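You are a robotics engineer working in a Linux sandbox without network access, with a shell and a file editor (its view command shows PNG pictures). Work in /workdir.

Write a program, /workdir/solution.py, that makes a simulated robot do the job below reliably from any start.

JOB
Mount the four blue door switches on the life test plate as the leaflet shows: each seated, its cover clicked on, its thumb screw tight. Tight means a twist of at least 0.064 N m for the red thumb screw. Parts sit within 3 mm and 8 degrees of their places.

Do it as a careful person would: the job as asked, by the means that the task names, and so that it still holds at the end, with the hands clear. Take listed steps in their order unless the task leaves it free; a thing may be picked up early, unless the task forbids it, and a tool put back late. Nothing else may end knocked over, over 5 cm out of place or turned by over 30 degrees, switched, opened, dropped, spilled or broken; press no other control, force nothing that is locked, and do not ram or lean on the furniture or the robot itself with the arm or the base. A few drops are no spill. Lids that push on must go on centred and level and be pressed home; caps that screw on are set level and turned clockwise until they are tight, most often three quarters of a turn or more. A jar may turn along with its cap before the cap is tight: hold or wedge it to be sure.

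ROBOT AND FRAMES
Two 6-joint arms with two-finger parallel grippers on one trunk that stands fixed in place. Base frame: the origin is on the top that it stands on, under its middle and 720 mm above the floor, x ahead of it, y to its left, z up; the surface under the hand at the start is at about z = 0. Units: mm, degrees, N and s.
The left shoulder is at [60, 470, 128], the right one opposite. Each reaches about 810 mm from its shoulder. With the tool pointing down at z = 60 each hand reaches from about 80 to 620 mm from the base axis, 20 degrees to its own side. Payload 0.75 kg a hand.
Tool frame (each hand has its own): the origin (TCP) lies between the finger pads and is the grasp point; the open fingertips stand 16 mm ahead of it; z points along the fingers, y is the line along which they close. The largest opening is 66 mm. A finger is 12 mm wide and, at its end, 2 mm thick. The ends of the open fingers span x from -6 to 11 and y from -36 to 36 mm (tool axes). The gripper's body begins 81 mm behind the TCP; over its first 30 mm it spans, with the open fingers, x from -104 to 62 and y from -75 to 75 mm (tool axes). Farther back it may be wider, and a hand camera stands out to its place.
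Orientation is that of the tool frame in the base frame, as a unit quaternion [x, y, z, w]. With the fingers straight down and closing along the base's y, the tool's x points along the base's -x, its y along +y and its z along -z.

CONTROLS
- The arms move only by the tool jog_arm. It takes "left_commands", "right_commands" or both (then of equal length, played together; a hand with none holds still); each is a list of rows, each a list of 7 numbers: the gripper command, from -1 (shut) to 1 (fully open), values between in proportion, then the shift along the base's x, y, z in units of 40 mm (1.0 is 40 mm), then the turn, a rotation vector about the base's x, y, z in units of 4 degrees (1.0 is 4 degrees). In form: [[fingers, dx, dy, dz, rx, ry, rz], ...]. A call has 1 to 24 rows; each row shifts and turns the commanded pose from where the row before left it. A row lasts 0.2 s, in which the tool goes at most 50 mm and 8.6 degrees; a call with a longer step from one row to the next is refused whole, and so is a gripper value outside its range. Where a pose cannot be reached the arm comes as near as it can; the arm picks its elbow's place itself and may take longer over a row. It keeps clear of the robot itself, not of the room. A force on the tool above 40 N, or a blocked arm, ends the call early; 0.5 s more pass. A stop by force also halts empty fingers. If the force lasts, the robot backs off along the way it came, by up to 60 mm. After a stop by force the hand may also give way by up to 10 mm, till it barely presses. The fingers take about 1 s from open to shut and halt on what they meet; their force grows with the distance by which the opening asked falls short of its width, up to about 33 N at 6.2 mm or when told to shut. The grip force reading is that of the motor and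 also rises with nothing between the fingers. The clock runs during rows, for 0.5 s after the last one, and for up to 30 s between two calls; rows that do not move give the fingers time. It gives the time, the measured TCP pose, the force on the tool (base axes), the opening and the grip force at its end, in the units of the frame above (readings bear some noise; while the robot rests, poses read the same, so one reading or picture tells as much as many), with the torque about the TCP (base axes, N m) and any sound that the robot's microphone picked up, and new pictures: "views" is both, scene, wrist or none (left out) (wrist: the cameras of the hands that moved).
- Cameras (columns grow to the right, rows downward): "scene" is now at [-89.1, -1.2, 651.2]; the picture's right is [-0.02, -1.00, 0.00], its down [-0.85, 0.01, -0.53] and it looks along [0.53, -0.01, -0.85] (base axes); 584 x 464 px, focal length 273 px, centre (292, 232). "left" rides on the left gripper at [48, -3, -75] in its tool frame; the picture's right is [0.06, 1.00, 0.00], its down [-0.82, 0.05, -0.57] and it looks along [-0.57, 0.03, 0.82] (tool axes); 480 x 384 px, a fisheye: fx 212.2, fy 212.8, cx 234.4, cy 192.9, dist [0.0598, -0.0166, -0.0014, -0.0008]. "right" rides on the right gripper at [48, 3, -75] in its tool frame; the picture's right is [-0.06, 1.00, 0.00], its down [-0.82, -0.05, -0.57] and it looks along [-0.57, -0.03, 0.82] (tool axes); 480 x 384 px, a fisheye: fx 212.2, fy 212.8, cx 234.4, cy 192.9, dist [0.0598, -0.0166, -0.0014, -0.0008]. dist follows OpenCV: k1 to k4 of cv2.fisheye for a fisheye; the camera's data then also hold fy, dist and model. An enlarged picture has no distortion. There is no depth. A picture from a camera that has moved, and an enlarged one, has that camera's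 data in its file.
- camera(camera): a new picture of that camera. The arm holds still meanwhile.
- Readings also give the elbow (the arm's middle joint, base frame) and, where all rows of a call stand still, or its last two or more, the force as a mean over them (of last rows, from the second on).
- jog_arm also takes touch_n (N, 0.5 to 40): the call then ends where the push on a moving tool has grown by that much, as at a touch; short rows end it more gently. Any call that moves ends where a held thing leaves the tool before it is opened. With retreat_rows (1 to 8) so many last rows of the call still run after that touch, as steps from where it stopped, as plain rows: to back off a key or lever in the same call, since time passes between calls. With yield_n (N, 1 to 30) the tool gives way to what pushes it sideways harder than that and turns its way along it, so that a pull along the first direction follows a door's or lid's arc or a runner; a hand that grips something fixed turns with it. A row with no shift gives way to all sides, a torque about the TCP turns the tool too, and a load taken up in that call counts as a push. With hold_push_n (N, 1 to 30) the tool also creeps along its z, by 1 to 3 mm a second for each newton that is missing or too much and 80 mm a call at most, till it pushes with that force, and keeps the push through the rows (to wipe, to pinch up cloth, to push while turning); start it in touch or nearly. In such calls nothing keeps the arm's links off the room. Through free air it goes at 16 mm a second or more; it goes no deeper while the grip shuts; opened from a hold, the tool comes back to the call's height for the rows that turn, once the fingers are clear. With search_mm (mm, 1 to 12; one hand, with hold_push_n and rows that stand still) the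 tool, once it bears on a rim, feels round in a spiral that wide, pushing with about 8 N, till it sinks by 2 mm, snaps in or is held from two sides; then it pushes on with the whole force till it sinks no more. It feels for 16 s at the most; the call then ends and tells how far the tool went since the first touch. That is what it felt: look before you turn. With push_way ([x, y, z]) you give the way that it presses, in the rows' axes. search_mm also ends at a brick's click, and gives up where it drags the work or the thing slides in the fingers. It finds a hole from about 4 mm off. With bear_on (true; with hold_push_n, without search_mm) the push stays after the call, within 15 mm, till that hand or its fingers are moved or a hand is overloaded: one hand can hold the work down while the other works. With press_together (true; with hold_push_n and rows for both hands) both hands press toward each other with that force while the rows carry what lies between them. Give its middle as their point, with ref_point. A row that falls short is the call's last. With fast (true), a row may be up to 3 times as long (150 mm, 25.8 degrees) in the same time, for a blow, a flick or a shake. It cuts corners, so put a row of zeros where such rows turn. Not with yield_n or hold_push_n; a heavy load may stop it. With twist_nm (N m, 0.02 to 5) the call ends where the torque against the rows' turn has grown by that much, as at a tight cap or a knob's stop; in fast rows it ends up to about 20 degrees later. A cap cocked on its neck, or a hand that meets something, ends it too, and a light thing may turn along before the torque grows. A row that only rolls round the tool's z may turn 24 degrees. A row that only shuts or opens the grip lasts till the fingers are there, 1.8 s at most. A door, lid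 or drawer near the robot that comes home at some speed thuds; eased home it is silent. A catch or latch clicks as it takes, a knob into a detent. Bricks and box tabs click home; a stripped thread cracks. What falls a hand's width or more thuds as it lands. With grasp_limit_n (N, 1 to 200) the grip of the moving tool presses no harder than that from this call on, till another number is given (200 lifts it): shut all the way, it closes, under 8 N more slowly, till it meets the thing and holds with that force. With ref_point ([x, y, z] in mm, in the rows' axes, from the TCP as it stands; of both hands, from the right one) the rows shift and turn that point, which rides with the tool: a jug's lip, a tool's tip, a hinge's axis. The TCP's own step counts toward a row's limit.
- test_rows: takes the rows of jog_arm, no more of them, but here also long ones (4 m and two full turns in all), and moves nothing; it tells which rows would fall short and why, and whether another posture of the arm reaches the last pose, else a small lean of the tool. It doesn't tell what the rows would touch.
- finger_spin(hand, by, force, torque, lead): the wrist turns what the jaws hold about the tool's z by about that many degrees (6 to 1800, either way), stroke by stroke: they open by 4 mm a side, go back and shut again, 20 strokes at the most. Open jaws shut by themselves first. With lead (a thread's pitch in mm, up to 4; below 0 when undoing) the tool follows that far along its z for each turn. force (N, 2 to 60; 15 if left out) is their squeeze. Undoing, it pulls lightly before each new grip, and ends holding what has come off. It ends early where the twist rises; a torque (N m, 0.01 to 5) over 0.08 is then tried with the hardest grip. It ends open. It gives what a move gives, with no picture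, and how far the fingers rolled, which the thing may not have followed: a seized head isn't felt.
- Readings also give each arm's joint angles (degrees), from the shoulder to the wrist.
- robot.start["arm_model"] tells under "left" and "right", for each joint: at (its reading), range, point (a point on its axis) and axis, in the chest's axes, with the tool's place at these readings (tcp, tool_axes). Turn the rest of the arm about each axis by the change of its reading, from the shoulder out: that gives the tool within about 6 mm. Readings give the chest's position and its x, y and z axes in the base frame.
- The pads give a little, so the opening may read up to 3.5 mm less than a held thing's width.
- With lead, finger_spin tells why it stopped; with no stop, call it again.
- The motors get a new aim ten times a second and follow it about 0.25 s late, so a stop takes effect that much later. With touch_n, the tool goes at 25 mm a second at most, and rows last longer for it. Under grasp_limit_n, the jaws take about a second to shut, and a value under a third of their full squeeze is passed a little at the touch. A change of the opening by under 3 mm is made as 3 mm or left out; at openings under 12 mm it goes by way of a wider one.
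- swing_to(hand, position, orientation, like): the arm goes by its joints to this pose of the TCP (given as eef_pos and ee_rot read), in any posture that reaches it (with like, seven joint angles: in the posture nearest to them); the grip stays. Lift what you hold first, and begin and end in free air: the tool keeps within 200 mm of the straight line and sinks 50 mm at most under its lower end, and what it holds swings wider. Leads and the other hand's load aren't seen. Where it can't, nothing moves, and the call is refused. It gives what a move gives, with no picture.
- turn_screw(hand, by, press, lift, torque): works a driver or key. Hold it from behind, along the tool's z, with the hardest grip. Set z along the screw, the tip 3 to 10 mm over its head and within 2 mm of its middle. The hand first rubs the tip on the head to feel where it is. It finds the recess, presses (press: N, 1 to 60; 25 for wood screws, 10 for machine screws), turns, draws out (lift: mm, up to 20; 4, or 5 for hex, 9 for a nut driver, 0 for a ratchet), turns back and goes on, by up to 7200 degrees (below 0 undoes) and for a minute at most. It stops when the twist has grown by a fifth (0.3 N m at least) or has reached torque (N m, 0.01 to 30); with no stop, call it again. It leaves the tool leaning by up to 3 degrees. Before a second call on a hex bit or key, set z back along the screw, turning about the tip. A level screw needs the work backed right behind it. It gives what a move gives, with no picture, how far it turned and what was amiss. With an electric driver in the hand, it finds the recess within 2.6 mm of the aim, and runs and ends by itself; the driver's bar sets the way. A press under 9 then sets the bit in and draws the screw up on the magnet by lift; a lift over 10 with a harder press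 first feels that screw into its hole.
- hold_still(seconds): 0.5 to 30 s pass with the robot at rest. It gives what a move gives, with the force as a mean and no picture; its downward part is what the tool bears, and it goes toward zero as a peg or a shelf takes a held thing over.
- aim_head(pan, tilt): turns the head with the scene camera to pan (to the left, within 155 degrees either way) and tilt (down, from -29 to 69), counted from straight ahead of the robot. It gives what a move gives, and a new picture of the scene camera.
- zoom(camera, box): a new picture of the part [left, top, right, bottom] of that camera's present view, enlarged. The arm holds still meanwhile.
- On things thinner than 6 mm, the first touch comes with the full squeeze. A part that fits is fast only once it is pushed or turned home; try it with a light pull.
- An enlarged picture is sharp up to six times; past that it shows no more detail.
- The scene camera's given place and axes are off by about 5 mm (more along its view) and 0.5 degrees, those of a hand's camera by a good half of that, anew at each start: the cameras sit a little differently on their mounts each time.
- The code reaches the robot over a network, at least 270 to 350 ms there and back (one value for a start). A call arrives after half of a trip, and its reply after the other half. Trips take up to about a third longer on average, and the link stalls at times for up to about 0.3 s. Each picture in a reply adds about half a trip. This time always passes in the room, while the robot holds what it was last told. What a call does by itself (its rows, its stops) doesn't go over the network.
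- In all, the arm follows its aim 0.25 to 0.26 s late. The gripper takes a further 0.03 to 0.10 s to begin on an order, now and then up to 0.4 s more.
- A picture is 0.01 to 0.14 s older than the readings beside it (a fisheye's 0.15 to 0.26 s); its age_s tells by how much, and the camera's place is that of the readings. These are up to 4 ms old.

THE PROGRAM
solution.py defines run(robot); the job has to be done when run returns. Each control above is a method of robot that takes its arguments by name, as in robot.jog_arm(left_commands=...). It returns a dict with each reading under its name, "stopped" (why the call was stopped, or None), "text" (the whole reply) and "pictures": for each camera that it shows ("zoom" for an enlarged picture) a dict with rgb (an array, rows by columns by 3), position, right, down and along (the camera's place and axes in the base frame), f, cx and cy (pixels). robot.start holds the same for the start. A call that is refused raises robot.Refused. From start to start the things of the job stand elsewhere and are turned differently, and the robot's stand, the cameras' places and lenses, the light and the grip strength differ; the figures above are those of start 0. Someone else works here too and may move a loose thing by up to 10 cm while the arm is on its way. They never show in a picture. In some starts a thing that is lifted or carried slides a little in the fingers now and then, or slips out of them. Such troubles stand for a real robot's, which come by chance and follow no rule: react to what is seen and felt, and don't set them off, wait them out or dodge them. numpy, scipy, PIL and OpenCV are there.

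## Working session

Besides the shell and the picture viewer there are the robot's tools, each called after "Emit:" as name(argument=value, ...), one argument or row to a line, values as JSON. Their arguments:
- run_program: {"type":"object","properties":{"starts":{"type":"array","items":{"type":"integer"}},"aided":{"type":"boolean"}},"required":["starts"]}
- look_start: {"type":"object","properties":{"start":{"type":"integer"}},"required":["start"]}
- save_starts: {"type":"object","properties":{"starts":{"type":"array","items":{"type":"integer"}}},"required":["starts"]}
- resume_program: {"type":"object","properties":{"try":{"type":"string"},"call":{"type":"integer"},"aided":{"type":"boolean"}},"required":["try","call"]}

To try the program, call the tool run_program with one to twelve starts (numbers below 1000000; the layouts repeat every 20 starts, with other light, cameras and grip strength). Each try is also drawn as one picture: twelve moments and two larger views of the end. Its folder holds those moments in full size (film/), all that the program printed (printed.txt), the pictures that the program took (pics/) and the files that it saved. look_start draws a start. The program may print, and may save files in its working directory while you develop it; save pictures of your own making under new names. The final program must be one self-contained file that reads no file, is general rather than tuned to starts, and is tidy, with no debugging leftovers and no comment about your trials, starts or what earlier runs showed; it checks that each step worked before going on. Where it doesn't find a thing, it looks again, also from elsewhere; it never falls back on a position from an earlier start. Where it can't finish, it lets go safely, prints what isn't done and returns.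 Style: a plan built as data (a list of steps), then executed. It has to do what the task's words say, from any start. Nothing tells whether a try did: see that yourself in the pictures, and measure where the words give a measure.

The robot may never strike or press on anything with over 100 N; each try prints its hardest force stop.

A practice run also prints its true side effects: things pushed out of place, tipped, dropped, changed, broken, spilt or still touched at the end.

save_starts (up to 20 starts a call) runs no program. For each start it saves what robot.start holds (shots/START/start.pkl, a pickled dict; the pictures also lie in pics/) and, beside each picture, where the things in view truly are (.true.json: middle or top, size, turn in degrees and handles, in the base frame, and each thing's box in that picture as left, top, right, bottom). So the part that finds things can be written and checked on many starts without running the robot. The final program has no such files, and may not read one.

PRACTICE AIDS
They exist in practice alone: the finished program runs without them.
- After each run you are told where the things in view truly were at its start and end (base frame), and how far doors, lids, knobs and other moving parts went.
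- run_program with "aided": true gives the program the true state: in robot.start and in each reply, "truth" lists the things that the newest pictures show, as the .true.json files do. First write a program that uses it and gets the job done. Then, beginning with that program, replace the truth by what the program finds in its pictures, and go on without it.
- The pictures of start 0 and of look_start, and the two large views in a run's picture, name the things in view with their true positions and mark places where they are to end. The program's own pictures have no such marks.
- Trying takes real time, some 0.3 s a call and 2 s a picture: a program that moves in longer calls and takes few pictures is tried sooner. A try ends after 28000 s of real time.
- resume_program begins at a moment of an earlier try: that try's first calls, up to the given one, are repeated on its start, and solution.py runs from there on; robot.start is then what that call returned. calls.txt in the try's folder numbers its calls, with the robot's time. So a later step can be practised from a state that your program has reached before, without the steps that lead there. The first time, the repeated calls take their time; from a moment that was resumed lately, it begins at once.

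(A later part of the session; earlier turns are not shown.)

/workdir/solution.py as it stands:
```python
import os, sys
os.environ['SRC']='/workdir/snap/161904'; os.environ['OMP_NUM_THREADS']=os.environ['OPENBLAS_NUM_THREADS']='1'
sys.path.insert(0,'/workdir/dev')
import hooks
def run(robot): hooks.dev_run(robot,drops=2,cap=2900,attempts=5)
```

```bash
cd /workdir; cat src/g_plan.py
```

```text
# ---------------------------------------------------------------- planning grasps and routes

JOINT_LOW = np.array([-30, -60, 29, -125, 14, -166])    # the range that plans keep to
JOINT_HIGH = np.array([75.5, 66, 160, 125, 120, 166])
JOINT_ZONE = np.array([3, 10, 20, 20, 15, 15])          # how near to its ends a posture gets awkward
HOVER = 45          # how far back from a part the hand looks at it
LIFT = 36           # how far a part is lifted before it travels
AT_HAND = (20, 14)  # how far a grasp may be from the one that the hand hovers over, mm and degrees
WIDE, NARROW, RELEASE = 17, 10, 11  # how much wider than a part the fingers open to take it, in tight places, and to let go
SKEWS = (0, 30, -30)    # by how much closing fingers may have to turn a part that is hard to get at
MOST_TILT = 52      # of a hand that picks or sets down
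MOST_SLOPE = 0.65   # of the line along which its fingers close
TIP = np.array([2.5, 0, 16])    # between the fingertips, in the tool frame
PALM = Body([(box(-20, 20, -76, 76, -102, -76), DARK), (box(18, 63, -13, 13, -96, -73), DARK),
             (box(-108, -72, -30, 30, -140, -98), DARK), (box(-72, -36, -30, 30, -140, -110), DARK),
             (box(-36, 30, -34, 34, -235, -88), DARK)], spacing=14)


@cache
def hand_points(opening):
    """Points on the hand, in the tool frame, and how far each has to keep from things."""
    finger = np.vstack([box(-1.7, 8.4, 0, 1.6, 16, 16), box(-16, 16, 4, 20.5, -24, -24), box(-25, 25, 6, 25, -50, -50)])
    points = Body([(finger[::2] + [0, opening / 2, 0], DARK)], spacing=4).points
    points = np.vstack([points, points * [1, -1, 1], PALM.points])
    return points, np.minimum(0.8 + 0.1 * (TIP[2] - points[:, 2]), 12)


def clearance(arm, joints, opening, things, load=(), most=25):
    """How much room an arm and the points of its load have to spare among the things, up to most."""
    _, elbow, wrist, tool = (arm.base @ frame for frame in arm.linkage.links(joints + arm.offsets))
    points, margins = hand_points(round(opening))
    points = np.vstack([apply(tool, np.vstack([points, *load])), np.linspace(elbow[:3, 3], wrist[:3, 3], 7)])
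    margins = np.r_[margins, np.full(len(points) - len(margins) - 7, 2), np.full(7, 45)]
    spare = np.min([body.distance(apply(inv(frame), points), margins + most) for body, frame in things], axis=0) - margins
    return np.maximum(spare, spare / (1 + margins / 10)).min()


def tilt(tools):
    return np.degrees(np.arccos(np.clip(-tools[..., 2, 2], -1, 1)))


def level_enough(tools):
    return (tilt(tools) < MOST_TILT) & (np.abs(tools[..., 2, 1]) < MOST_SLOPE)


def effort(arm, tools):
    """How awkward tool poses are to reach, to lift from and to draw back from; endless where it can't be done."""
    joints = arm.solve(np.stack([tools, shift(z=LIFT) @ tools, tools @ shift(z=-0.75 * HOVER)]))
    room = (np.minimum(joints - JOINT_LOW, JOINT_HIGH - joints) / JOINT_ZONE).min(0)
    lowest = (tools[..., 2, :3] @ PALM.corners.T).min(-1) + tools[..., 2, 3]
    possible = (room > 0).all(-1) & (lowest > 11) & (np.ptp(joints, axis=0).max(-1) < 30)
    return np.where(possible, 3 * (np.maximum(1 - room, 0) ** 2).sum(-1) + (tilt(tools) / 25) ** 2 + (np.maximum(22 - lowest, 0) / 8) ** 2, np.inf)


def crowding(arm, tools, opening, things):
    """What it costs that the hand comes so near to things in these poses."""
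    spare = 4
    for joints in arm.solve(np.array(tools)):
        spare = clearance(arm, joints, opening, things, most=spare)
        if spare < -2.5:
            return np.inf
    return ((4 - spare) / 2) ** 2 + 8 * max(0, 0.5 - spare)


def route(arm, goal, things, load=()):
    """Postures by which an arm gets to a goal posture with room to spare: it rises and draws back as far as it has to."""
    things = [*things, (FLOOR, np.eye(4))]

    def spare(joints):
        return clearance(arm, joints, arm.opening if arm.holding else max(arm.opening, 33 * (arm.grip + 1)), things, load)

    def shortfall(postures):
        ends = [(spare(end), arm.tool(end)) for end in (arm.read, goal)]
        worst = 0
        for start, end in zip([arm.read, *postures], postures):
            for joints in arm.between(start, end, 22, 10):
                wanted = min(22, *(room + 0.3 * gap(tool, arm.tool(joints))[0] for room, tool in ends))
                worst = max(worst, wanted - 3 - spare(joints))
        return worst

    options = []
    for rise, draw in ((0, 0), (5, 0), (10, 0), (8, 8), (17, 0), (17, 12), (26, 20), (36, 34)):
        raised = [np.clip(end + [0, -rise, draw, 0, 0, 0], np.minimum(end, JOINT_LOW), np.maximum(end, JOINT_HIGH)) for end in (arm.read, goal)]
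        postures = [*raised, goal] if rise else [goal]
        options.append((shortfall(postures), postures))
        if options[-1][0] <= 0:
            break
    return min(options, key=lambda option: option[0])[1]


@cache
def pinch_grasps(kind):
    """Tool poses in a part's frame that close on it, and the pinch that each uses."""
    grasps, pinches = [], []
    for pinch, pitch, side in itertools.product(kind.pinches, range(0, 360, 5), (1, -1)):
        way = rot(pinch.axis * pitch) @ (-X if pinch.axis is Z else -Z)
        grasps.append(pose(np.c_[np.cross(side * pinch.axis, way), side * pinch.axis, way], pinch.centre) @ shift(*Z * pinch.depth - TIP))
        pinches.append(pinch)
    return np.array(grasps), pinches


@dataclass
class Move:
    """How an arm is to take a part, and where the part is to go."""
    arm: Arm
    part: Part
    pinch: Pinch
    grasp: np.ndarray           # the tool's pose in the part's frame
    tool: np.ndarray = None     # and on the part as it lies
    opening: float = 66.0
    depth: float = 0.0          # how far the fingertips reach past the pinch's centre
    cost: float = 0.0
    goal: np.ndarray = None
    mounts: bool = False

    @property
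    def hover(self):
        return self.tool @ shift(z=-HOVER)

    def variants(self):
        """The move itself, and as it can be made in tight places: opened less, reaching less far, or to one side."""
        yield self
        for back, aside in itertools.product((0, 0.6 * self.depth) if self.depth > 3 else (0,), (0, 2.5, -2.5)):
            yield replace(self, opening=max(self.opening - WIDE, self.pinch.width) + NARROW, depth=self.depth - back, tool=self.tool @ shift(0, aside, -back),
                          grasp=self.grasp @ shift(z=-back), cost=self.cost + 1.5 + 0.8 * back + abs(aside))


def ways_to_take(arm, part, failures, skew=0):
    """Every way in which the arm could close on the part, things around it aside; closing may turn it by the skew."""
    grasps, pinches = pinch_grasps(part.kind)
    widths, depths, is_spare = np.array([(pinch.width, pinch.depth, pinch is not pinches[0]) for pinch in pinches]).T
    is_axial = np.array([pinch.axis is Z for pinch in pinches])
    side, blindness = part.kind.blind
    hidden = ramp(angle_between((grasps @ arm.mount)[:, :3, 3] - pinches[0].centre, side), 36, 20) ** 2 * (1 - is_spare)
    floor, moves = part.kind.lowest(part.frame), []
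    for spin, frame in enumerate(part.kind.alike(part.frame)):
        frame = turned_about(frame, rot(UP * skew), apply(frame, pinches[0].centre))
        tools = frame @ grasps
        slope = np.abs(tools[:, 2, 1])
        openings = np.minimum(widths + np.where(slope < 0.2, WIDE, NARROW) + abs(skew) / 3, 66)
        lowest = tools[:, 2, :3] @ TIP + tools[:, 2, 3] - 5.4 * np.abs(tools[:, 2, 0]) - (openings / 2 + 1.6) * slope
        back = np.maximum(floor + 1.2 - lowest, 0) / np.maximum(-tools[:, 2, 2], 0.1)
        tools[:, :3, 3] -= tools[:, :3, 2] * back[:, None]
        usable = np.flatnonzero(level_enough(tools) & (back < depths) & ~(is_axial & (spin > 0)) & ~((is_spare > 0) & (skew != 0)))
        if len(usable):
            costs = effort(arm, tools[usable]) + (6 * (back / depths) ** 2 + (slope / 0.25) ** 2 + 3 * is_spare + blindness * hidden)[usable]
            moves += [Move(arm, part, pinches[k], inv(frame) @ tools[k], tools[k], openings[k], depths[k] - back[k], cost)
                      for k, cost in zip(usable, costs) if np.isfinite(cost)]
    if moves:
        tools = np.array([move.tool for move in moves])
        extra = sum(8 * close(tools, tool @ turn(z=spin), 20, 25) for tool in failures for spin in (0, 180))
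        extra = extra + abs(skew) / 2 - 3 * close(tools, arm.pose @ shift(z=HOVER), *AT_HAND)
        for move, cost in zip(moves, extra):
            move.cost += cost
    return moves


def roomiest(moves, onward, things, count=16):
    """The best moves once room for the hand is counted; onward is the least that each will cost afterwards."""
    ranked, totals = [], onward + [move.cost for move in moves]
    for k in np.argsort(totals)[:200]:
        if not np.isfinite(totals[k]) or (len(ranked) >= count and totals[k] >= ranked[count - 1][0]):
            break
        chosen = replace(moves[k], cost=np.inf)
        for move in moves[k].variants():
            if move.cost < chosen.cost:
                cost = move.cost + crowding(move.arm, [move.tool, move.tool @ shift(z=-18), move.hover], move.opening, things)
                chosen = replace(move, cost=cost) if cost < chosen.cost else chosen
        if np.isfinite(chosen.cost):
            ranked.append((onward[k] + chosen.cost, chosen))
            ranked.sort(key=lambda item: item[0])
    return [move for _, move in ranked[:count]]


def cheapest(moves, goals, price, things):
    """The move and goal that cost least; price tells what the tool's poses at the goals cost."""
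    if not moves:
        return None
    tools = goals @ np.array([move.grasp for move in moves])[:, None]
    costs, checked = price(tools) + [[move.cost] for move in moves], set()
    while len(checked) < 200 and np.isfinite(costs.min()):
        row, column = pair = np.unravel_index(costs.argmin(), costs.shape)
        move = moves[row]
        if pair in checked:
            return replace(move, goal=goals[column], cost=costs[pair])
        checked.add(pair)
        costs[pair] += crowding(move.arm, [tools[pair], tools[pair] @ shift(z=-25)], move.pinch.width + RELEASE, things)
    return None


def mounting_effort(arm, kind, tools, slack=0):
    return np.where(tilt(tools) < kind.most_tilt + slack, effort(arm, tools) + 2 * (tilt(tools) / kind.most_tilt) ** 2, np.inf)


def plan_seating(move, homes, things, slack=0):
    """The best of these poses in which to mount a part that is held as the move says, if there is one."""
    return cheapest([move], homes, partial(mounting_effort, move.arm, move.part.kind, slack=slack), things)


def plan_mounting(arm, part, home, things, failures):
    """The best way for an arm to take a part straight to its home, if there is one."""
    moves = [move for move in ways_to_take(arm, part, failures) if move.pinch is part.kind.pinches[0]]
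    if not moves:
        return None
    goals, price = part.kind.alike(home), partial(mounting_effort, arm, part.kind)
    onward = price(goals @ np.array([move.grasp for move in moves])[:, None]).min(1)
    move = cheapest(roomiest(moves, onward, things), goals, price, things)
    return move and replace(move, mounts=True)


def headroom(tools, things):
    """What it costs that the wrist comes so near to the tall things in these tool poses."""
    wrists = (tools[..., :3, 3] - 170 * tools[..., :3, 2]).reshape(-1, 3)
    room = np.min([body.distance(apply(inv(frame), wrists), 105) for body, frame in things if body.high[2] > 100], axis=0)
    return (((105 - room) / 12) ** 2).reshape(tools.shape[:-2])


def free_places(arms, part, lean, home, things):
    """Poses in which a part could be laid on the bench, and how much trouble it would still be to mount it from each."""
    kind = part.kind
    grid = at_height(np.array(list(itertools.product(range(110, 460, 25), range(-250, 380, 25)))), 5)
    room = np.min([body.distance(apply(inv(frame), grid), 75) for body, frame in things], axis=0)
    free = (room > 33) & (norm(grid - home[:3, 3], axis=1) < 260)
    goals = np.array([shift(x, y) for x, y, _ in grid[free]])[:, None] @ kind.resting(lean, 30)
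    values = 60 + 200 * kind.leans[lean] + norm(goals[..., :3, 3] - home[:3, 3], axis=-1) / 15
    grasps, pinches = pinch_grasps(kind)
    handy = level_enough(goals[0, 0] @ grasps) & (np.abs((goals[0, 0] @ grasps)[:, 2, 1]) < 0.1)
    direct = handy & (tilt(goals[0, 0] @ grasps) < MOST_TILT - 8) & [pinch is pinches[0] and k % 4 < 2 for k, pinch in enumerate(pinches)]
    righting = handy & level_enough(kind.resting(next(iter(kind.leans)))[0] @ grasps) & (kind.leans[lean] > 0.02)
    for arm in arms:
        for k in np.flatnonzero(direct | righting):
            plan = direct[k] and plan_seating(Move(arm, part, pinches[k], grasps[k]), kind.alike(home), things)
            cost = min(plan.cost if plan else np.inf, 25 if righting[k] else np.inf)
            if np.isfinite(cost):
                values = np.minimum(values, cost + 1.5 * effort(arm, goals @ grasps[k]) + headroom(goals @ grasps[k], things))
    wanted_room = 75 if kind.leans[lean] else 55
    values += ((np.maximum(wanted_room - room, 0) / 10) ** 2 + norm(grid - part.middle, axis=1) / 150)[free, None]
    return goals.reshape(-1, 4, 4), values.ravel()


def plan_setting_down(arms, moves, home, things):
    """The best of the moves, all of one part, that lays it where it is easier to mount."""
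    part, plans = moves[0].part, []
    for lean, rarity in part.kind.leans.items():
        if rarity and any(plans):
            break
        goals, values = free_places(arms, part, lean, home, things)
        values += sum(12 * close(goals, frame, 70, 50) for frame in part.laid)
        values[close(goals, part.frame, 30, 25)] = np.inf
        for arm in {move.arm for move in moves}:
            def price(tools):
                return np.where(level_enough(tools), values + effort(arm, tools) + (tools[..., 2, 1] / 0.25) ** 2, np.inf)
            own = [move for move in moves if move.arm is arm]
            tools = goals[0] @ np.array([move.grasp for move in own])
            onward = np.where(level_enough(tools), (tilt(tools) / 25) ** 2, np.inf)
            plans.append(cheapest(roomiest(own, onward, things), goals, price, things))
    return min(filter(None, plans), key=lambda move: move.cost, default=None)


def views_of(arm, frame, height, things, count):
    """Up to count tool poses from which the hand camera looks down on a place, the easiest first."""
    views = np.array([frame @ turn(z=yaw) @ DOWN @ turn(y=pitch) @ turn(x=roll) @ shift(z=-height)
                      for yaw in range(0, 360, 30) for pitch in (-20, 0, 20) for roll in (-15, 0, 15)])
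    costs = effort(arm, views)
    clear = (views[k] for k in np.argsort(costs) if np.isfinite(costs[k]) and clearance(arm, arm.solve(views[k]), 66, things) > 20)
    return list(itertools.islice(clear, count))


def plan_calibration(arm, plate, things, count):
    """Views of the plate that are as unlike in posture as can be."""
    views = [view for y in (-60, 0, 60) for view in views_of(arm, plate @ shift(10, y, 25), 90, things, 100)]
    views = sorted(views, key=partial(effort, arm))[:150]
    if not views:
        raise Trouble(f"the {arm.side} hand does not get over the plate")
    joints, chosen = arm.solve(np.array(views)) * (3, 1, 1, 1, 1, 0.4), [0]
    while len(chosen) < count:
        chosen.append(norm(joints[:, None] - joints[chosen], axis=2).min(1).argmax())
    return [views[k] for k in chosen]
```

```bash
cd /workdir; cat src/h_job.py
```

```text
# ---------------------------------------------------------------- the job

OVER = 28   # how high over its home a part is lined up
DESCENT = {SWITCH: ((-0.3, 18), (-1, 10), (-2, 4), (-2, -2)),   # the way home, as (x, z) from there
           COVER: ((0, 20), (0, 11.5), (0, 5.5), (0, 0.5)),
           SCREW: ((0, 11), (0, 4), (0, -1.5))}
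AS_TAKEN = (1, 0.8, 0.8, 1.5, 1.2, 1.5)     # how freely a held part is fitted, in the tool frame,
SLID = (4, 0.8, 4, 5, 8, 2)                 # and one that has slid in the fingers
SLIDES = ((0, 0, 0), (8, 0, 0), (-8, 0, 0), (0, 12, 0), (0, -12, 0), (0, 25, 0), (0, -25, 0))
STROKE = 160        # the wrist turns a screw from minus to plus this angle
TWIST = 0.14        # N m at which a screw counts as tight
THREAD = 1440       # degrees from a screw that stands in its hole to a tight one
SINKING = 3.2       # and how far it sinks meanwhile


class Job:
    """The steps of the job. Each checks its result, and raises Trouble where it is not as it should be."""

    def __init__(self, robot):
        self.robot, self.bench = robot, Bench(robot)
        self.arms = {side: Arm(robot, side) for side in ("left", "right")}
        self.intended = None    # the move by which a part is about to be taken
        self.carried = None     # the move of the part that a hand holds
        self.failures = []      # tool poses at which taking a part did not work out
        self.turned = {}        # how far each screw has been turned
        self.surveyed = None    # the kind of part for which the bench was last surveyed
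        self.scene_of_trouble = BENCH_MIDDLE

    # ------------------------------------------------ moving about

    def go(self, arm, tool):
        for other in self.arms.values():
            if other is not arm:
                self.park(other)
        load = [apply(inv(self.carried.grasp), self.carried.part.kind.body.points[::6])] if self.carried else []
        arm.travel(route(arm, arm.solve(tool), self.bench.things(), load))

    def park(self, arm):
        rest = arm.linkage.solve(shift(250, arm.linkage.shoulder[1], 220) @ DOWN)
        if np.abs(arm.read - rest).max() > 3:
            arm.travel([*route(arm, np.r_[arm.read[0], rest[1:]], self.bench.things()), rest])

    def clear_hands(self):
        for arm in self.arms.values():
            self.park(arm)

    def wake(self):
        for arm in self.arms.values():
            arm.anchor()
        self.clear_hands()

    def recover(self):
        """Get both hands free and out of the way, whatever they were at."""
        self.failures += [self.intended.tool] if self.intended else []
        self.surveyed = self.intended = None
        for arm in self.arms.values():
            arm.anchor()
            if arm.pose[2, 3] < 150:
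                self.scene_of_trouble = arm.pose[:3, 3] * (1, 1, 0)
            if arm.holding and self.carried and self.carried.arm is arm:
                arm.glide(shift(z=OVER) @ arm.pose)
                self.lay_aside(self.carried, self.bench.plate)
            elif arm.pose[2, 3] < 100:
                self.let_go(arm)
        self.carried = None
        self.clear_hands()

    # ------------------------------------------------ looking

    def find_plate(self):
        self.robot.aim_head(pan=0, tilt=62)
        self.bench.find_plate()
        self.bench.survey()

    def survey(self, kind):
        """Find the loose parts: with the head camera and, where some of this kind are missing, with the hands'."""
        self.clear_hands()
        self.bench.survey()
        places = [apply(self.bench.plate, (10, y, 0)) for y in (-55, 55)] + list(LOOKOUTS)
        for place in sorted([self.scene_of_trouble, *places], key=lambda place: norm(place - self.scene_of_trouble)):
            arm = self.bench.missing(kind) and self.view(shift(*place), 120)
            if arm:
                self.seek(arm, kind, place)
        self.surveyed = kind

    def seek(self, arm, kind, place):
        """Look closely at whatever has the colour of a missing part around a place."""
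        masks = [(body, frame) for body, frame in self.bench.things() if body is kind.body or body.high[2] > 45]
        picture = arm.look(place + box(-100, 100, -100, 100, 0, 0))
        for spot in likely_places(picture, kind, [arm.fingers, *masks])[:6]:
            if self.bench.missing(kind):
                found = self.look_at(arm, kind, perch(picture.frame[:3, 3], spot, self.bench.things()))
                part = Part(kind, found.frame)
                others = [other for other in [*self.bench.loose, *self.bench.mounted.values()] if other.kind is kind]
                if found.quality > kind.plausible + 0.08 and not any(part.overlaps(other, picture.frame[:3, 3]) for other in others):
                    self.bench.loose.append(part)

    def look_at(self, arm, kind, place, part=None):
        """The best fit of a part about at a place in an enlarged picture of the hand camera."""
        expected = [turned_about(part.frame, rot(UP * yaw), place) for yaw in (-8, 0, 8)] if part else ()
        return recognise(arm.look(place + box(-36, 36, -36, 36, -8, 8)), kind, place, self.bench.things(part), arm.fingers, expected)

    def view(self, frame, height):
        """Bring a hand's camera over a place; returns the arm, if one gets there."""
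        views = [(arm, view) for arm in self.arms.values() for view in views_of(arm, frame, height, self.bench.things(), 1)]
        arm, view = min(views, key=lambda item: effort(*item), default=(None, None))
        if arm:
            arm.grip = 1.0
            self.go(arm, view)
        return arm

    def calibrate(self, side):
        """Learn how far an arm's readings are off, from several views of the plate."""
        arm, plate = self.arms[side], self.bench.plate
        arm.set_opening(66)
        if arm.measure_mount() < 0.4:
            raise Trouble(f"the {side} camera does not show its fingers")
        for view in plan_calibration(arm, plate, self.bench.things(), 9):
            self.go(arm, view if arm.sightings else view @ shift(z=-40))
            picture = arm.look(apply(plate, PLATE.bounds) if not arm.sightings else apply(arm.pose, box(-30, 70, -60, 60, 50, 50)))
            radius, angle = (14, 3) if arm.sightings else (40, 6)
            guesses = [plate @ turn(z=yaw) for yaw in np.arange(-angle, angle + 1, 3)]
            found = locate(picture, PLATE, guesses, radius, (radius,) * 3 + (angle,) * 3, 2, [arm.fingers])
            found = fit(picture, PLATE, found.frame, 1.5, screens=[arm.fingers])
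            if found.quality > 0.45:
                arm.calibrate(found.frame, plate)
                if len(arm.sightings) >= 5 and gap(found.frame, plate)[0] < 3:
                    return
        arm.sightings.clear()
        raise Trouble(f"the views of the {side} camera do not agree")

    def inspect(self, arm, part):
        """Find a loose part anew, from close by."""
        found = self.look_at(arm, part.kind, part.middle, part)
        if found.quality < part.kind.plausible:
            self.bench.vacant.append(part.middle)
            raise Trouble(f"the {part.kind.name} is not where it was")
        part.frame = found.frame

    def measure_grasp(self, move, picture):
        """Find how the held part sits in the fingers."""
        arm, kind = move.arm, move.part.kind
        picture, held, screens = picture.within(arm.pose), inv(move.grasp), [(make_fingers(arm.opening), np.eye(4))]
        found = fit(picture, kind.body, held, 1.5, AS_TAKEN, screens)
        for slide in SLIDES:
            if not any(slide) or found.quality < kind.sure - 0.1:
                slid = fit(picture, kind.body, turned_about(held, rot(slide), TIP - 6 * Z), 4, SLID, screens)
                found = best([found, Fit(slid.frame, slid.quality - 0.06)])
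        if found.quality < kind.plausible - 0.05:
            raise Trouble(f"the {kind.name} does not show in the fingers")
        move.grasp, move.part.frame = inv(found.frame), arm.pose @ found.frame

    def sight(self, arm, station, others=()):
        """A picture of a station, and how the plate in it lies off its place; others are parts in front of it."""
        plate = self.bench.plate
        points = [apply(plate @ shift(y=STATIONS[station]), box(-30, 50, -48, 48, 12, 40))]
        picture = arm.look(np.vstack(points + [apply(part.frame, part.kind.body.bounds) for part in others]))
        screens = [arm.fingers, *((part.kind.body, part.frame) for part in [*self.bench.mounted.values(), *others])]
        found = locate(picture, PLATE, [plate], 8, (5, 5, 5, 1, 1, 1), 1, screens)
        if found.quality < 0.3:
            raise Trouble("the plate does not show in the hand camera")
        return picture, found.frame @ inv(plate)

    def sits(self, arm, station, part):
        """Whether the hand camera shows a part at its home."""
        kind = part.kind
        part.frame = home = self.bench.home(kind, station)
        picture, offset = self.sight(arm, station, [part])
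        screens = [arm.fingers, *((body, offset @ frame) for body, frame in near(self.bench.things(), part.middle, 40))]
        found = locate(picture, kind.body, [offset @ home], 6, (3, 3, 3, 5, 5, 5), 1, screens)
        seen = inv(offset) @ found.frame
        miss = apply(seen, kind.body.middle) - part.middle
        angle = angle_between(seen[:3, 2], UP) if kind is SCREW else gap(seen, home)[1]
        return found.quality > kind.plausible and norm(miss[:2]) < 2.8 and -6.5 < miss[2] < 3.2 and angle < 7

    def check(self, arm, station, part):
        """See that a part sits at its home, looking from other sides where one look leaves a doubt."""
        kind = part.kind
        self.bench.mounted.pop((kind, station), None)
        views = (view for height in (70, 100) for view in views_of(arm, part.frame, height, self.bench.things(), 1))
        while not self.sits(arm, station, part):
            view = next(views, None)
            if view is None:
                raise Trouble(f"the {kind.name} does not sit at its place")
            self.go(arm, view)
        self.bench.mounted[kind, station] = part

    # ------------------------------------------------ taking parts and laying them down

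    def choose(self, parts, home):
        """The best move that brings one of the parts to its home, or nearer to that."""
        arms, things = self.arms.values(), self.bench.things
        moves = [plan_mounting(arm, part, home, things(part), self.failures) for part in parts for arm in arms]
        for part in parts if all(move.cost > 22 for move in filter(None, moves)) else ():
            ways = [move for arm in arms for skew in SKEWS for move in ways_to_take(arm, part, self.failures, skew)]
            moves.append(ways and plan_setting_down(arms, ways, home, things(part)))
        return min(filter(None, moves), key=lambda move: move.cost + 8 * (not move.mounts) + move.part.middle[1] / 100, default=None)

    def approach(self, kind, home):
        """Bring a hand over a part, and settle there how to take it."""
        if self.surveyed is not kind:
            self.survey(kind)
        parts = [part for part in self.bench.loose if part.kind is kind]
        parts = list(filter(self.bench.is_on_plate, parts)) or parts
        move = self.choose(parts, home)
        for part in parts:
            arm = not move and self.view(shift(*part.middle), 80)
            if arm:
                self.inspect(arm, part)
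                move = self.choose([part], home)
        for _ in range(4):
            if not move:
                break
            self.intended, arm, hover = move, move.arm, move.hover
            arm.grip = move.opening / 33 - 1
            self.go(arm, hover)
            self.inspect(arm, move.part)
            move = self.choose([move.part], home) or self.choose(parts, home)
            if move and move.arm is arm and close(move.hover, hover, *AT_HAND):
                return move
        raise Trouble(f"no {kind.name} is within reach" if parts else f"no {kind.name} is in view")

    def pick_up(self, move):
        self.intended, arm, part = move, move.arm, move.part
        arm.grip = move.opening / 33 - 1
        arm.glide(move.tool @ shift(z=-28), 8)
        for back in (12, 3):
            arm.glide(move.tool @ shift(z=-back))
        arm.settle(move.tool, TIP, 1.2, 1.0, 4)
        miss = apply(inv(move.tool) @ arm.pose, TIP) - TIP
        if norm(miss[:2]) > 3.5 or miss[2] < min(-2.5, 2 - move.depth):
            raise Trouble(f"the fingers do not get round the {part.kind.name}")
        arm.set_opening(0)
        if not -4.5 < arm.opening - move.pinch.width < 2:
            raise Trouble(f"the fingers shut to {arm.opening} mm on the {part.kind.name}")
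        move.grasp, self.carried = move.grasp @ shift(miss[0], 0, miss[2]), move
        self.bench.loose.remove(part)
        arm.glide(shift(z=LIFT) @ move.tool, 8)
        self.measure_grasp(move, arm.look(apply(arm.pose @ inv(move.grasp), part.kind.body.bounds), 60))
        self.intended = None

    def let_go(self, arm):
        """Open the fingers a little and draw them back."""
        if arm.grip < -0.9:
            arm.set_opening(arm.opening + RELEASE + 1)
        self.carried = None
        arm.glide(arm.pose @ shift(z=-HOVER), 8)

    def lay_aside(self, move, home):
        """Lay the held part on the bench where it is best taken from anew, or else back where it lay."""
        arm, part = move.arm, move.part
        plan = plan_setting_down(self.arms.values(), [replace(move, tool=arm.pose, cost=0)], home, self.bench.things())
        tool = plan.goal @ move.grasp if plan else move.tool
        self.go(arm, shift(z=OVER) @ tool)
        for height in (8, 0.5):
            arm.glide(shift(z=height) @ tool)
        arm.anchor()
        part.frame = tool @ inv(move.grasp)
        part.laid += (part.frame,)
        self.bench.loose.append(part)
        self.let_go(arm)

    # ------------------------------------------------ mounting

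    def is_mounted(self, kind, station):
        return (kind, station) in self.bench.mounted

    def mount(self, kind, station):
        """Bring a part to its home at a station, laying it down on the way where it has to be taken otherwise."""
        home = self.bench.home(kind, station)
        for _ in range(5):
            move = self.approach(kind, home)
            self.pick_up(move)
            if move.mounts and self.put_in(move, station):
                return self.check(move.arm, station, move.part)
            self.lay_aside(move, home)
        raise Trouble(f"the {kind.name} does not go into its place")

    def fits(self, move, homes):
        """Whether the part, as it is held, can be mounted in one of these poses; the best becomes the move's goal."""
        plan = plan_seating(move, homes, self.bench.things(), slack=6)
        move.goal = plan and plan.goal
        return bool(plan)

    def put_in(self, move, station):
        """Line the held part up over its station, lower it and let go; returns whether it went in."""
        arm, part, kind = move.arm, move.part, move.part.kind
        if not self.fits(move, kind.alike(self.bench.home(kind, station))):
            return False
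        self.go(arm, shift(z=OVER) @ move.goal @ move.grasp)
        for _ in range(3):
            part.frame = arm.pose @ inv(move.grasp)
            picture, offset = self.sight(arm, station, [part])
            self.measure_grasp(move, picture)
            if not self.fits(move, move.goal[None]):
                break
            home = offset @ move.goal
            height = self.lower(move, home)
            if self.snap_on(arm, height) if kind is COVER else height < 3:
                self.turned[station] = 0
                self.let_go(arm)
                return True
            arm.glide(shift(z=OVER - self.height(move, home)) @ arm.pose)
        return False

    @staticmethod
    def height(move, home):
        return (inv(home) @ move.arm.pose @ inv(move.grasp))[2, 3]

    def lower(self, move, home):
        """Lower the held part to its home till something holds it up; returns how high over it it is then."""
        (x, z), *path = DESCENT[move.part.kind]
        move.arm.settle(home @ shift(x, 0, z) @ move.grasp, inv(move.grasp)[:3, 3], 0.7)
        for x, z in path:
            move.arm.glide(home @ shift(x, 0, z) @ move.grasp, 3)
            if self.height(move, home) > z + 4.5:
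                break
        move.arm.anchor()
        return self.height(move, home)

    @staticmethod
    def snap_on(arm, height):
        """Press the held cover on till it clicks, feeling round for the switch where it rests too high."""
        before, press, feel = arm.snaps, partial(arm.push_down, 30, 10), partial(arm.push_down, 22, 3, search_mm=3)
        for push in (press, feel, press) if height < 5 else (feel, press) if height < 8.5 else ():
            push()
            if arm.snaps > before:
                return True
        return False

    def tighten(self, station):
        """Turn a screw in, stroke by stroke, till the wrist has felt it tight twice."""
        head = self.bench.home(SCREW, station) @ shift(z=40)
        tools = head @ np.array([turn(z=yaw) @ DOWN for yaw in range(0, 360, 30)])
        arm = min(self.arms.values(), key=lambda arm: effort(arm, tools).min())
        tool = min(tools, key=lambda tool: abs(arm.solve(tool)[5]))
        tool = tool @ turn(z=-STROKE - arm.linkage.sign * arm.solve(tool)[5]) @ shift(x=-1)
        arm.grip = 30 / 33 - 1
        self.go(arm, shift(z=OVER) @ tool)
        tool = self.sight(arm, station)[1] @ tool
        arm.glide(shift(z=16) @ tool)
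        tight = 0
        while tight < 2 and self.turned[station] < THREAD + 1000:
            arm.settle(shift(z=-0.6 * SINKING * min(self.turned[station] / THREAD, 1)) @ tool, TIP - 4 * Z)
            arm.anchor()
            arm.set_opening(0)
            if not 16 < arm.opening < 21:
                self.let_go(arm)
                self.check(arm, station, self.bench.mounted[SCREW, station])
                raise Trouble("the fingers do not hold the screw's head")
            stopped = self.stroke(arm, station, self.turned[station] > THREAD - 600 or tight)
            tight = 0 if not stopped else tight + 1 if arm.rolled < 45 - STROKE else 1
            arm.set_opening(30)
            arm.roll(-STROKE, 22)
        self.let_go(arm)
        if tight < 2:
            del self.bench.mounted[SCREW, station]
            raise Trouble("the screw does not take its thread")
        if self.turned[station] < THREAD / 2:
            raise Trouble("the screw binds before it is home")

    def stroke(self, arm, station, gently):
        """Turn the held screw as far as the wrist goes; returns whether the twist stopped it."""
        try:
            arm.roll(STROKE, 7 if gently else 22, twist_nm=TWIST)
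            return False
        except Tight:
            return True
        finally:
            self.turned[station] += arm.rolled + STROKE


# ---------------------------------------------------------------- the plan

ATTEMPTS = 8


@dataclass(frozen=True)
class Step:
    name: str
    action: Callable
    arguments: tuple = ()
    holds: Callable = lambda *_: True   # whether its result still stands


def mounting(words, kind, station):
    return Step(f"{words} at {station}", Job.mount, (kind, station), Job.is_mounted)


PLAN = [Step("draw the arms back", Job.wake),
        Step("find the plate and the parts", Job.find_plate),
        *(Step(f"calibrate the {side} arm", Job.calibrate, (side,)) for side in ("left", "right")),
        *(mounting("seat the switch", SWITCH, station) for station in STATIONS),
        *(mounting("click on the cover", COVER, station) for station in STATIONS),
        *(step for station in STATIONS for step in (mounting("put in the screw", SCREW, station),
                                                    Step(f"tighten the screw at {station}", Job.tighten, (station,)))),
        Step("clear the hands", Job.clear_hands)]


def attempt(job, name, action, *arguments):
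    """Whether an action went through without trouble."""
    try:
        action(job, *arguments)
        return True
    except (Trouble, job.robot.Refused) as trouble:
        print(f"{name}: {trouble}")
        return False


def carry_out(job, done):
    """Take the first open step till none is left; after each trouble the hands are freed. Returns the steps not done."""
    troubles = Counter()
    while pending := [step for step in PLAN if step not in done or not step.holds(job, *step.arguments)]:
        step = pending[0]
        if attempt(job, step.name, step.action, *step.arguments):
            done.add(step)
            continue
        troubles[step] += 1
        if not any(attempt(job, "free the hands", Job.recover) for _ in range(4)) or troubles[step] == ATTEMPTS:
            break
    return pending


def run(robot):
    pending = carry_out(Job(robot), set())
    print("Not done: " + "; ".join(step.name for step in pending) if pending else "All four switches are mounted.")
```

```bash
cd /workdir; cat > build.sh <<'EOF'
#!/bin/bash
# the self-contained program
d=/workdir/snap/build_$(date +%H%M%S); mkdir -p $d; cp /workdir/src/*.py $d/
cat /workdir/src/[a-y]_*.py > /workdir/solution.py
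python3 -c "import ast,sys; ast.parse(open('/workdir/solution.py').read())" && wc -l /workdir/solution.py
EOF
chmod +x build.sh; ./build.sh; cat dev/hooks.py dev/spies.py dev/off.py
```

```text
1773 /workdir/solution.py
"""development wrapper: logs, overlays, checkpoints around the real program"""
import glob as _g, os, pickle, sys, time, io, traceback
_SRC=os.environ.get('SRC') or globals().get('_SRC','/workdir/src')
for _f in sorted(_g.glob(_SRC+'/[a-y]_*.py')): exec(compile(open(_f).read(),_f,'exec'))
np.set_printoptions(precision=1,suppress=True,linewidth=220,floatmode='fixed')
LOG=[None]; CUR=dict(robot=None,pic=None,n=0,fit=None,job=None)
def log(*a):
    if LOG[0] is None: LOG[0]=open('dev.txt','w',buffering=1)
    r=CUR['robot']; print('%4d %6.1f'%(r.n if r else 0,r.clock if r else 0),*a,file=LOG[0])
class Logged:
    def __init__(s,robot,n=0): s._r=robot; s.n=n; s.clock=0; s.start=robot.start; s.Refused=robot.Refused; s.f=open('calls.pkl','wb')
    def __getattr__(s,name):
        def call(**kw):
            try: r=getattr(s._r,name)(**kw)
            except s.Refused as e:
                log('REFUSED',name,e); raise
            s.n+=1; s.clock=r.get('clock',s.clock)
            if s.clock>CUR.get('cap',1e9): log('CAP'); raise Stop()
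            pickle.dump(dict(n=s.n,call=name,kw=kw,r={k:v for k,v in r.items() if k!='pictures'}),s.f); s.f.flush()
            extra=[l for l in r['text'].split('\n') if l and not l.startswith(('left_','right_','chest','head pan','clock','left joints allow','right joints allow'))]
            if name not in('zoom','camera','aim_head') and (extra or r['stopped']): log('    said',name,extra)
            return r
        return call
def tw(T): return np.r_[T[:3,3],rotvec(T)]
def draw(pic,body,frame,screens=(),img=None):
    im=np.ascontiguousarray(pic.rgb[...,::-1]) if img is None else img
    t=Trace(pic,body,frame,screens)
    if len(t.index)<2: return im
    t.match(frame,1.5*t.tolerance)
    for p,g,o,s,l in zip(t.pixels,t.tangent,t.offset,t.strength,t.body.length[t.index]):
        c=(0,255,0) if abs(o)<t.tolerance and s>.25 else (0,255,255) if s>.25 and abs(o)<2*t.tolerance else (255,0,255)
        h=g*min(l*t.scale*.25,2.5)
        cv2.line(im,tuple(((p-h)*16).astype(int)),tuple(((p+h)*16).astype(int)),c,1,cv2.LINE_AA,4)
    return im
def show(name,pic,items,screens=()):
    im=pic.rgb[...,::-1].copy()
    for b,f in items: im=draw(pic,b,f,[s for s in list(screens)+list(items) if s[1] is not f],img=im)
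    cv2.imwrite('o%04d_%s.jpg'%(CUR['robot'].n,name),im,[cv2.IMWRITE_JPEG_QUALITY,88])
# ---- checkpoints
def _named():
    d={n:globals()[n] for n in 'SWITCH COVER SCREW PLATE HOLDER CARRIER LEAFLET POLE ARM_BASE'.split()}
    for k in KINDS:
        d[k.name+'.body']=k.body
        for i,p in enumerate(k.pinches): d['%s.p%d'%(k.name,i)]=p
    d['robot']=CUR['robot']; return d
def dump(obj,path):
    ids={id(v):k for k,v in _named().items()}
    class P(pickle.Pickler):
        def persistent_id(s,o): return ids.get(id(o)) if o is not None else None
    with open(path,'wb') as f: P(f).dump(obj)
def load(path):
    d=_named()
    class U(pickle.Unpickler):
        def persistent_load(s,k): return d[k]
        def find_class(s,m,n): return globals()[n] if m in('hooks','__main__') else super().find_class(m,n)
    return U(open(path,'rb')).load()
def wrap(owner,name):
    def deco(fn):
        orig=globals()[name] if owner is None else getattr(owner,name)
        new=lambda *a,**k:fn(orig,*a,**k)
        if owner is None: globals()[name]=new
        else: setattr(owner,name,new)
    return deco
def desc(m):
    if not m: return str(m)
    return '%s %s(%d,%d) p%d o%d t%d q%s->%s(%d,%d) t%d c%.1f'%(m.arm.side[0],m.part.kind.name[:2],*m.part.middle[:2],m.pinch is not m.part.kind.pinches[0],m.opening,tilt(m.tool),m.arm.solve(m.tool).round().astype(int),'M' if m.mounts else 'S',*apply(m.goal,m.part.kind.body.middle)[:2],tilt(m.goal@m.grasp),m.cost)
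def pdesc(p): return '%s(%d,%d,%d|%d)'%(p.kind.name[:2],*p.middle,angle_between(p.frame[:3,2],UP))
def force(a): return np.array(a.reply[a.side+'_contact_force'])
exec(open('/workdir/dev/spies.py').read())
class Stop(BaseException): pass
def dev_run(robot,resume=None,steps=None,then=None,cap=2300,drops=0,attempts=None):
    robot=CUR['robot']=Logged(robot); done=set()
    if resume:
        robot.n,names,job=load(resume); done={s for s in PLAN if s.name in names}
    else: job=Job(robot)
    CUR.update(job=job,done=done,steps=steps,cap=cap)
    if attempts: globals()['ATTEMPTS']=attempts
    if drops:
        rng=np.random.default_rng(int(os.getcwd().split('start')[-1])); CUR['drops']={}
        for k in KINDS:
            for st in rng.choice(list(STATIONS),drops,replace=False):
                CUR['drops'][k.name,str(st)]=(0,0,28) if rng.random()<.35 else (int(rng.uniform(-35,45)),int(rng.uniform(-45,45)),int(rng.uniform(40,55)))
        log(CUR['drops'])
    try:
        if then: return then(job)
        left=carry_out(job,done)
        log('END cpu %.0f'%time.process_time(),[s.name for s in left][:1]); print('not done: '+left[0].name if left else 'all done','at',robot.clock,'calls',robot.n)
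    except Stop: print('stopped at',robot.clock,'after',len(done),'steps')
    except BaseException:
        log(traceback.format_exc()); raise
FITS=[]
def keep(name,pic,arm,kind,*x):
    dump(((cv2.imencode('.png',pic.rgb)[1],pic.f,pic.centre,pic.frame),arm.pose,arm.opening,kind.name,*x),'k%04d_%s.pkl'%(CUR['robot'].n,name))
@wrap(Arm,'look')
def _(o,a,*x,**k):
    CUR['pic']=p=o(a,*x,**k); FITS.clear(); return p
@wrap(None,'fit')
def _(o,pic,body,*x,**k):
    f=o(pic,body,*x,**k); FITS.append((body,f)); return f
def bestq(body): 
    fs=[f for b,f in FITS if b is body]
    return best(fs) if fs else Fit(np.eye(4))
@wrap(None,'attempt')
def _(o,job,name,action,*args):
    names=[s.name for s in PLAN]
    if name in names:
        index=names.index(name)
        if CUR.get('steps') and index>=CUR['steps']: raise Stop()
        dump((CUR['robot'].n,{s.name for s in CUR['done']},job),'ck%04d.pkl'%CUR['robot'].n)
        log('=====',index,name,'cpu %.0f'%time.process_time())
    def act(job,*args):
        try: action(job,*args)
        except (Trouble,job.robot.Refused) as e:
            log('TROUBLE',name,':',e); raise
    return o(job,name,act,*args)
@wrap(Bench,'pictures')
def _(o,b):
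    CUR['scene']=r=o(b); return r
@wrap(Bench,'survey')
def _(o,b):
    t=time.process_time(); o(b)
    log('survey %.1fs'%(time.process_time()-t),'missing',[b.missing(k) for k in KINDS],' '.join(map(pdesc,b.loose)),'fixtures',len(b.fixtures))
    show('survey',CUR['scene'][1],[t for t in b.things() if t[0] not in(POLE,ARM_BASE,LEAFLET)])
    dump((b,[(p.rgb,p.f,p.centre,p.frame) for p in CUR['scene']]),'sv%04d.pkl'%CUR['robot'].n)
@wrap(Arm,'calibrate')
def _(o,a,seen,known):
    q=FITS[-1][1].quality; show('cal',CUR['pic'],[(PLATE,seen)],[a.fingers]); o(a,seen,known)
    log('  cal q%.2f'%q,'miss',tw(inv(known)@seen),'read',a.read.round().astype(int),'offsets',a.offsets)
@wrap(Arm,'measure_mount')
def _(o,a):
    q=o(a); log('  mount q%.2f'%q,tw(a.mount@inv(a.stated_mount))); return q
@wrap(Job,'choose')
def _(o,j,parts,home):
    t=time.process_time(); m=o(j,parts,home); log('  choose',len(parts),desc(m),'%.1fs'%(time.process_time()-t)); return m
@wrap(Job,'look_at')
def _(o,j,a,kind,place,part=None):
    t=time.process_time(); f=o(j,a,kind,place,part); p=Part(kind,f.frame)
    keep('inspect' if part else 'seek',CUR['pic'],a,kind,part.frame if part else shift(*place),j.bench.things(part))
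    log('  inspect' if part else '  seek',pdesc(p),'q%.2f'%f.quality,'('+' '.join('%.2f'%f.quality for b,f in FITS)+')','moved',p.middle-place,rotvec(f.frame@inv(part.frame)) if part else '','%.1fs'%(time.process_time()-t),'low %.1f'%kind.lowest(f.frame))
    show('inspect' if part else 'seek',CUR['pic'],[(kind.body,f.frame)],[a.fingers,*near(j.bench.things(part),p.middle,60)])
    return f
@wrap(None,'likely_places')
def _(o,pic,kind,known):
    r=o(pic,kind,known)
    if pic.f!=1200 and CUR['job']:
        log('  look around',kind.name,[tuple(p[:2].astype(int).tolist()) for p in r]); im=pic.rgb[...,::-1].copy()
        for i,p in enumerate(r): cv2.putText(im,str(i),tuple(pic.project(p).astype(int).tolist()),0,.5,(255,0,255),1)
        cv2.imwrite('o%04d_around.jpg'%CUR['robot'].n,im); dump(((pic.rgb,pic.f,pic.centre,pic.frame),kind.name,known,CUR['job'].bench),'la%04d.pkl'%CUR['robot'].n)
    return r
@wrap(Job,'measure_grasp')
def _(o,j,m,pic):
    g=m.grasp; FITS.clear(); keep('hand',pic,m.arm,m.part.kind,g)
    try: o(j,m,pic)
    finally:
        c=apply(inv(g),m.pinch.centre); c2=apply(inv(m.grasp),m.pinch.centre)
        log('  in hand open %.1f'%m.arm.opening,'q',' '.join('%.2f'%f.quality for b,f in FITS),'change',c2-c,rotvec(inv(m.grasp)@g),'centre',c2)
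        show('hand',pic,[(m.part.kind.body,m.arm.pose@inv(m.grasp))],[m.arm.fingers])
@wrap(Job,'sight')
def _(o,j,a,station,others=()):
    try: return o(j,a,station,others)
    finally:
        f=bestq(PLATE); at=shift(y=STATIONS[station],z=30)
        log('  sight q%.2f'%f.quality,tw(inv(j.bench.plate@at)@f.frame@at),'q',a.read.round().astype(int))
        show('sight',CUR['pic'],[(PLATE,f.frame)],[a.fingers,*((p.kind.body,p.frame) for p in [*j.bench.mounted.values(),*others])])
@wrap(Job,'sits')
def _(o,j,a,station,part):
    ok=o(j,a,station,part)
    f=bestq(part.kind.body); home=j.bench.home(part.kind,station); seen=j.bench.plate@inv(bestq(PLATE).frame)@f.frame
    log('  check q%.2f'%f.quality,inv(home)[:3,:3]@(apply(seen,part.kind.body.middle)-part.middle),rotvec(inv(home)@seen) if part.kind is not SCREW else '%.1f'%angle_between(seen[:3,2],UP),'' if ok else 'DOUBT')
    show('check',CUR['pic'],[(part.kind.body,f.frame)],[a.fingers]); return ok
@wrap(Arm,'glide')
def _(o,a,goal,*x,**k):
    try: o(a,goal,*x,**k)
    finally: log('      glide z%.1f'%goal[2,3],'err',apply(a.pose,TIP)-apply(goal,TIP),'F',force(a),'open',a.opening)
@wrap(Arm,'travel')
def _(o,a,postures):
    t=CUR['robot'].clock
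    try: o(a,postures)
    finally: log('    travel',a.side,len(postures),'to',a.pose[:3,3],'err',a.pose[:3,3]-a.tool(postures[-1])[:3,3],'%.1fs'%(CUR['robot'].clock-t))
@wrap(Arm,'anchor')
def _(o,a,aim=None):
    p=a.pose; f=force(a); o(a,aim); log('      anchor',a.side,'moved',tw(a.pose)[:3]-p[:3,3],rotvec(a.pose@inv(p)),'F',f,force(a))
@wrap(Arm,'set_opening')
def _(o,a,w,**k):
    p=a.pose; o(a,w,**k); log('      opening',w,'->',a.opening,'moved',a.pose[:3,3]-p[:3,3],'F',force(a),'grip',a.reply[a.side+'_grasp_force'])
@wrap(Arm,'push_down')
def _(o,a,f,rows,**k):
    p=a.pose; o(a,f,rows,**k); log('    push',f,k,'moved',a.pose[:3,3]-p[:3,3],'snaps',a.snaps)
@wrap(Arm,'roll')
def _(o,a,*x,**k):
    p=a.pose; r=a.rolled
    try: o(a,*x,**k)
    finally: log('    roll %.0f -> %.0f'%(r,a.rolled),'moved',a.pose[:3,3]-p[:3,3],'M',a.reply[a.side+'_moment'][2],'F',force(a),'open',a.opening)
@wrap(Job,'lower')
def _(o,j,m,home):
    h=o(j,m,home); log('  lowered to',tw(inv(home)@m.arm.pose@inv(m.grasp))); return h
@wrap(Job,'recover')
def _(o,j):
    log('recover'); o(j)
@wrap(Job,'put_in')
def _(o,j,m,station):
    drops=CUR.get('drops'); key=(m.part.kind.name,station)
    if drops and key in drops and j.fits(m,m.part.kind.alike(j.bench.home(m.part.kind,station))):
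        dx,dy,dz=drops.pop(key); a=m.arm
        j.go(a,shift(dx,dy,dz)@m.goal@m.grasp); log('FORCED DROP',key,(dx,dy,dz))
        a.set_opening(a.opening+16); a.grip=1.0; a.play([a.aim]*3); raise Trouble('dropped on purpose')
    return o(j,m,station)
import sys,os; sys.path.insert(0,'/workdir/dev'); os.environ['OMP_NUM_THREADS']=os.environ['OPENBLAS_NUM_THREADS']='1'
from hooks import *
import hooks
class R: start=pickle.load(open('/workdir/shots/0/start.pkl','rb')); n=0; clock=0; Refused=KeyError
CUR['robot']=R; LOG[0]=sys.stdout
def kept(path):
    p,*rest=load(path); return (Picture(cv2.imdecode(p[0],1),*p[1:]),*rest)
KIND={k.name:k for k in KINDS}
```

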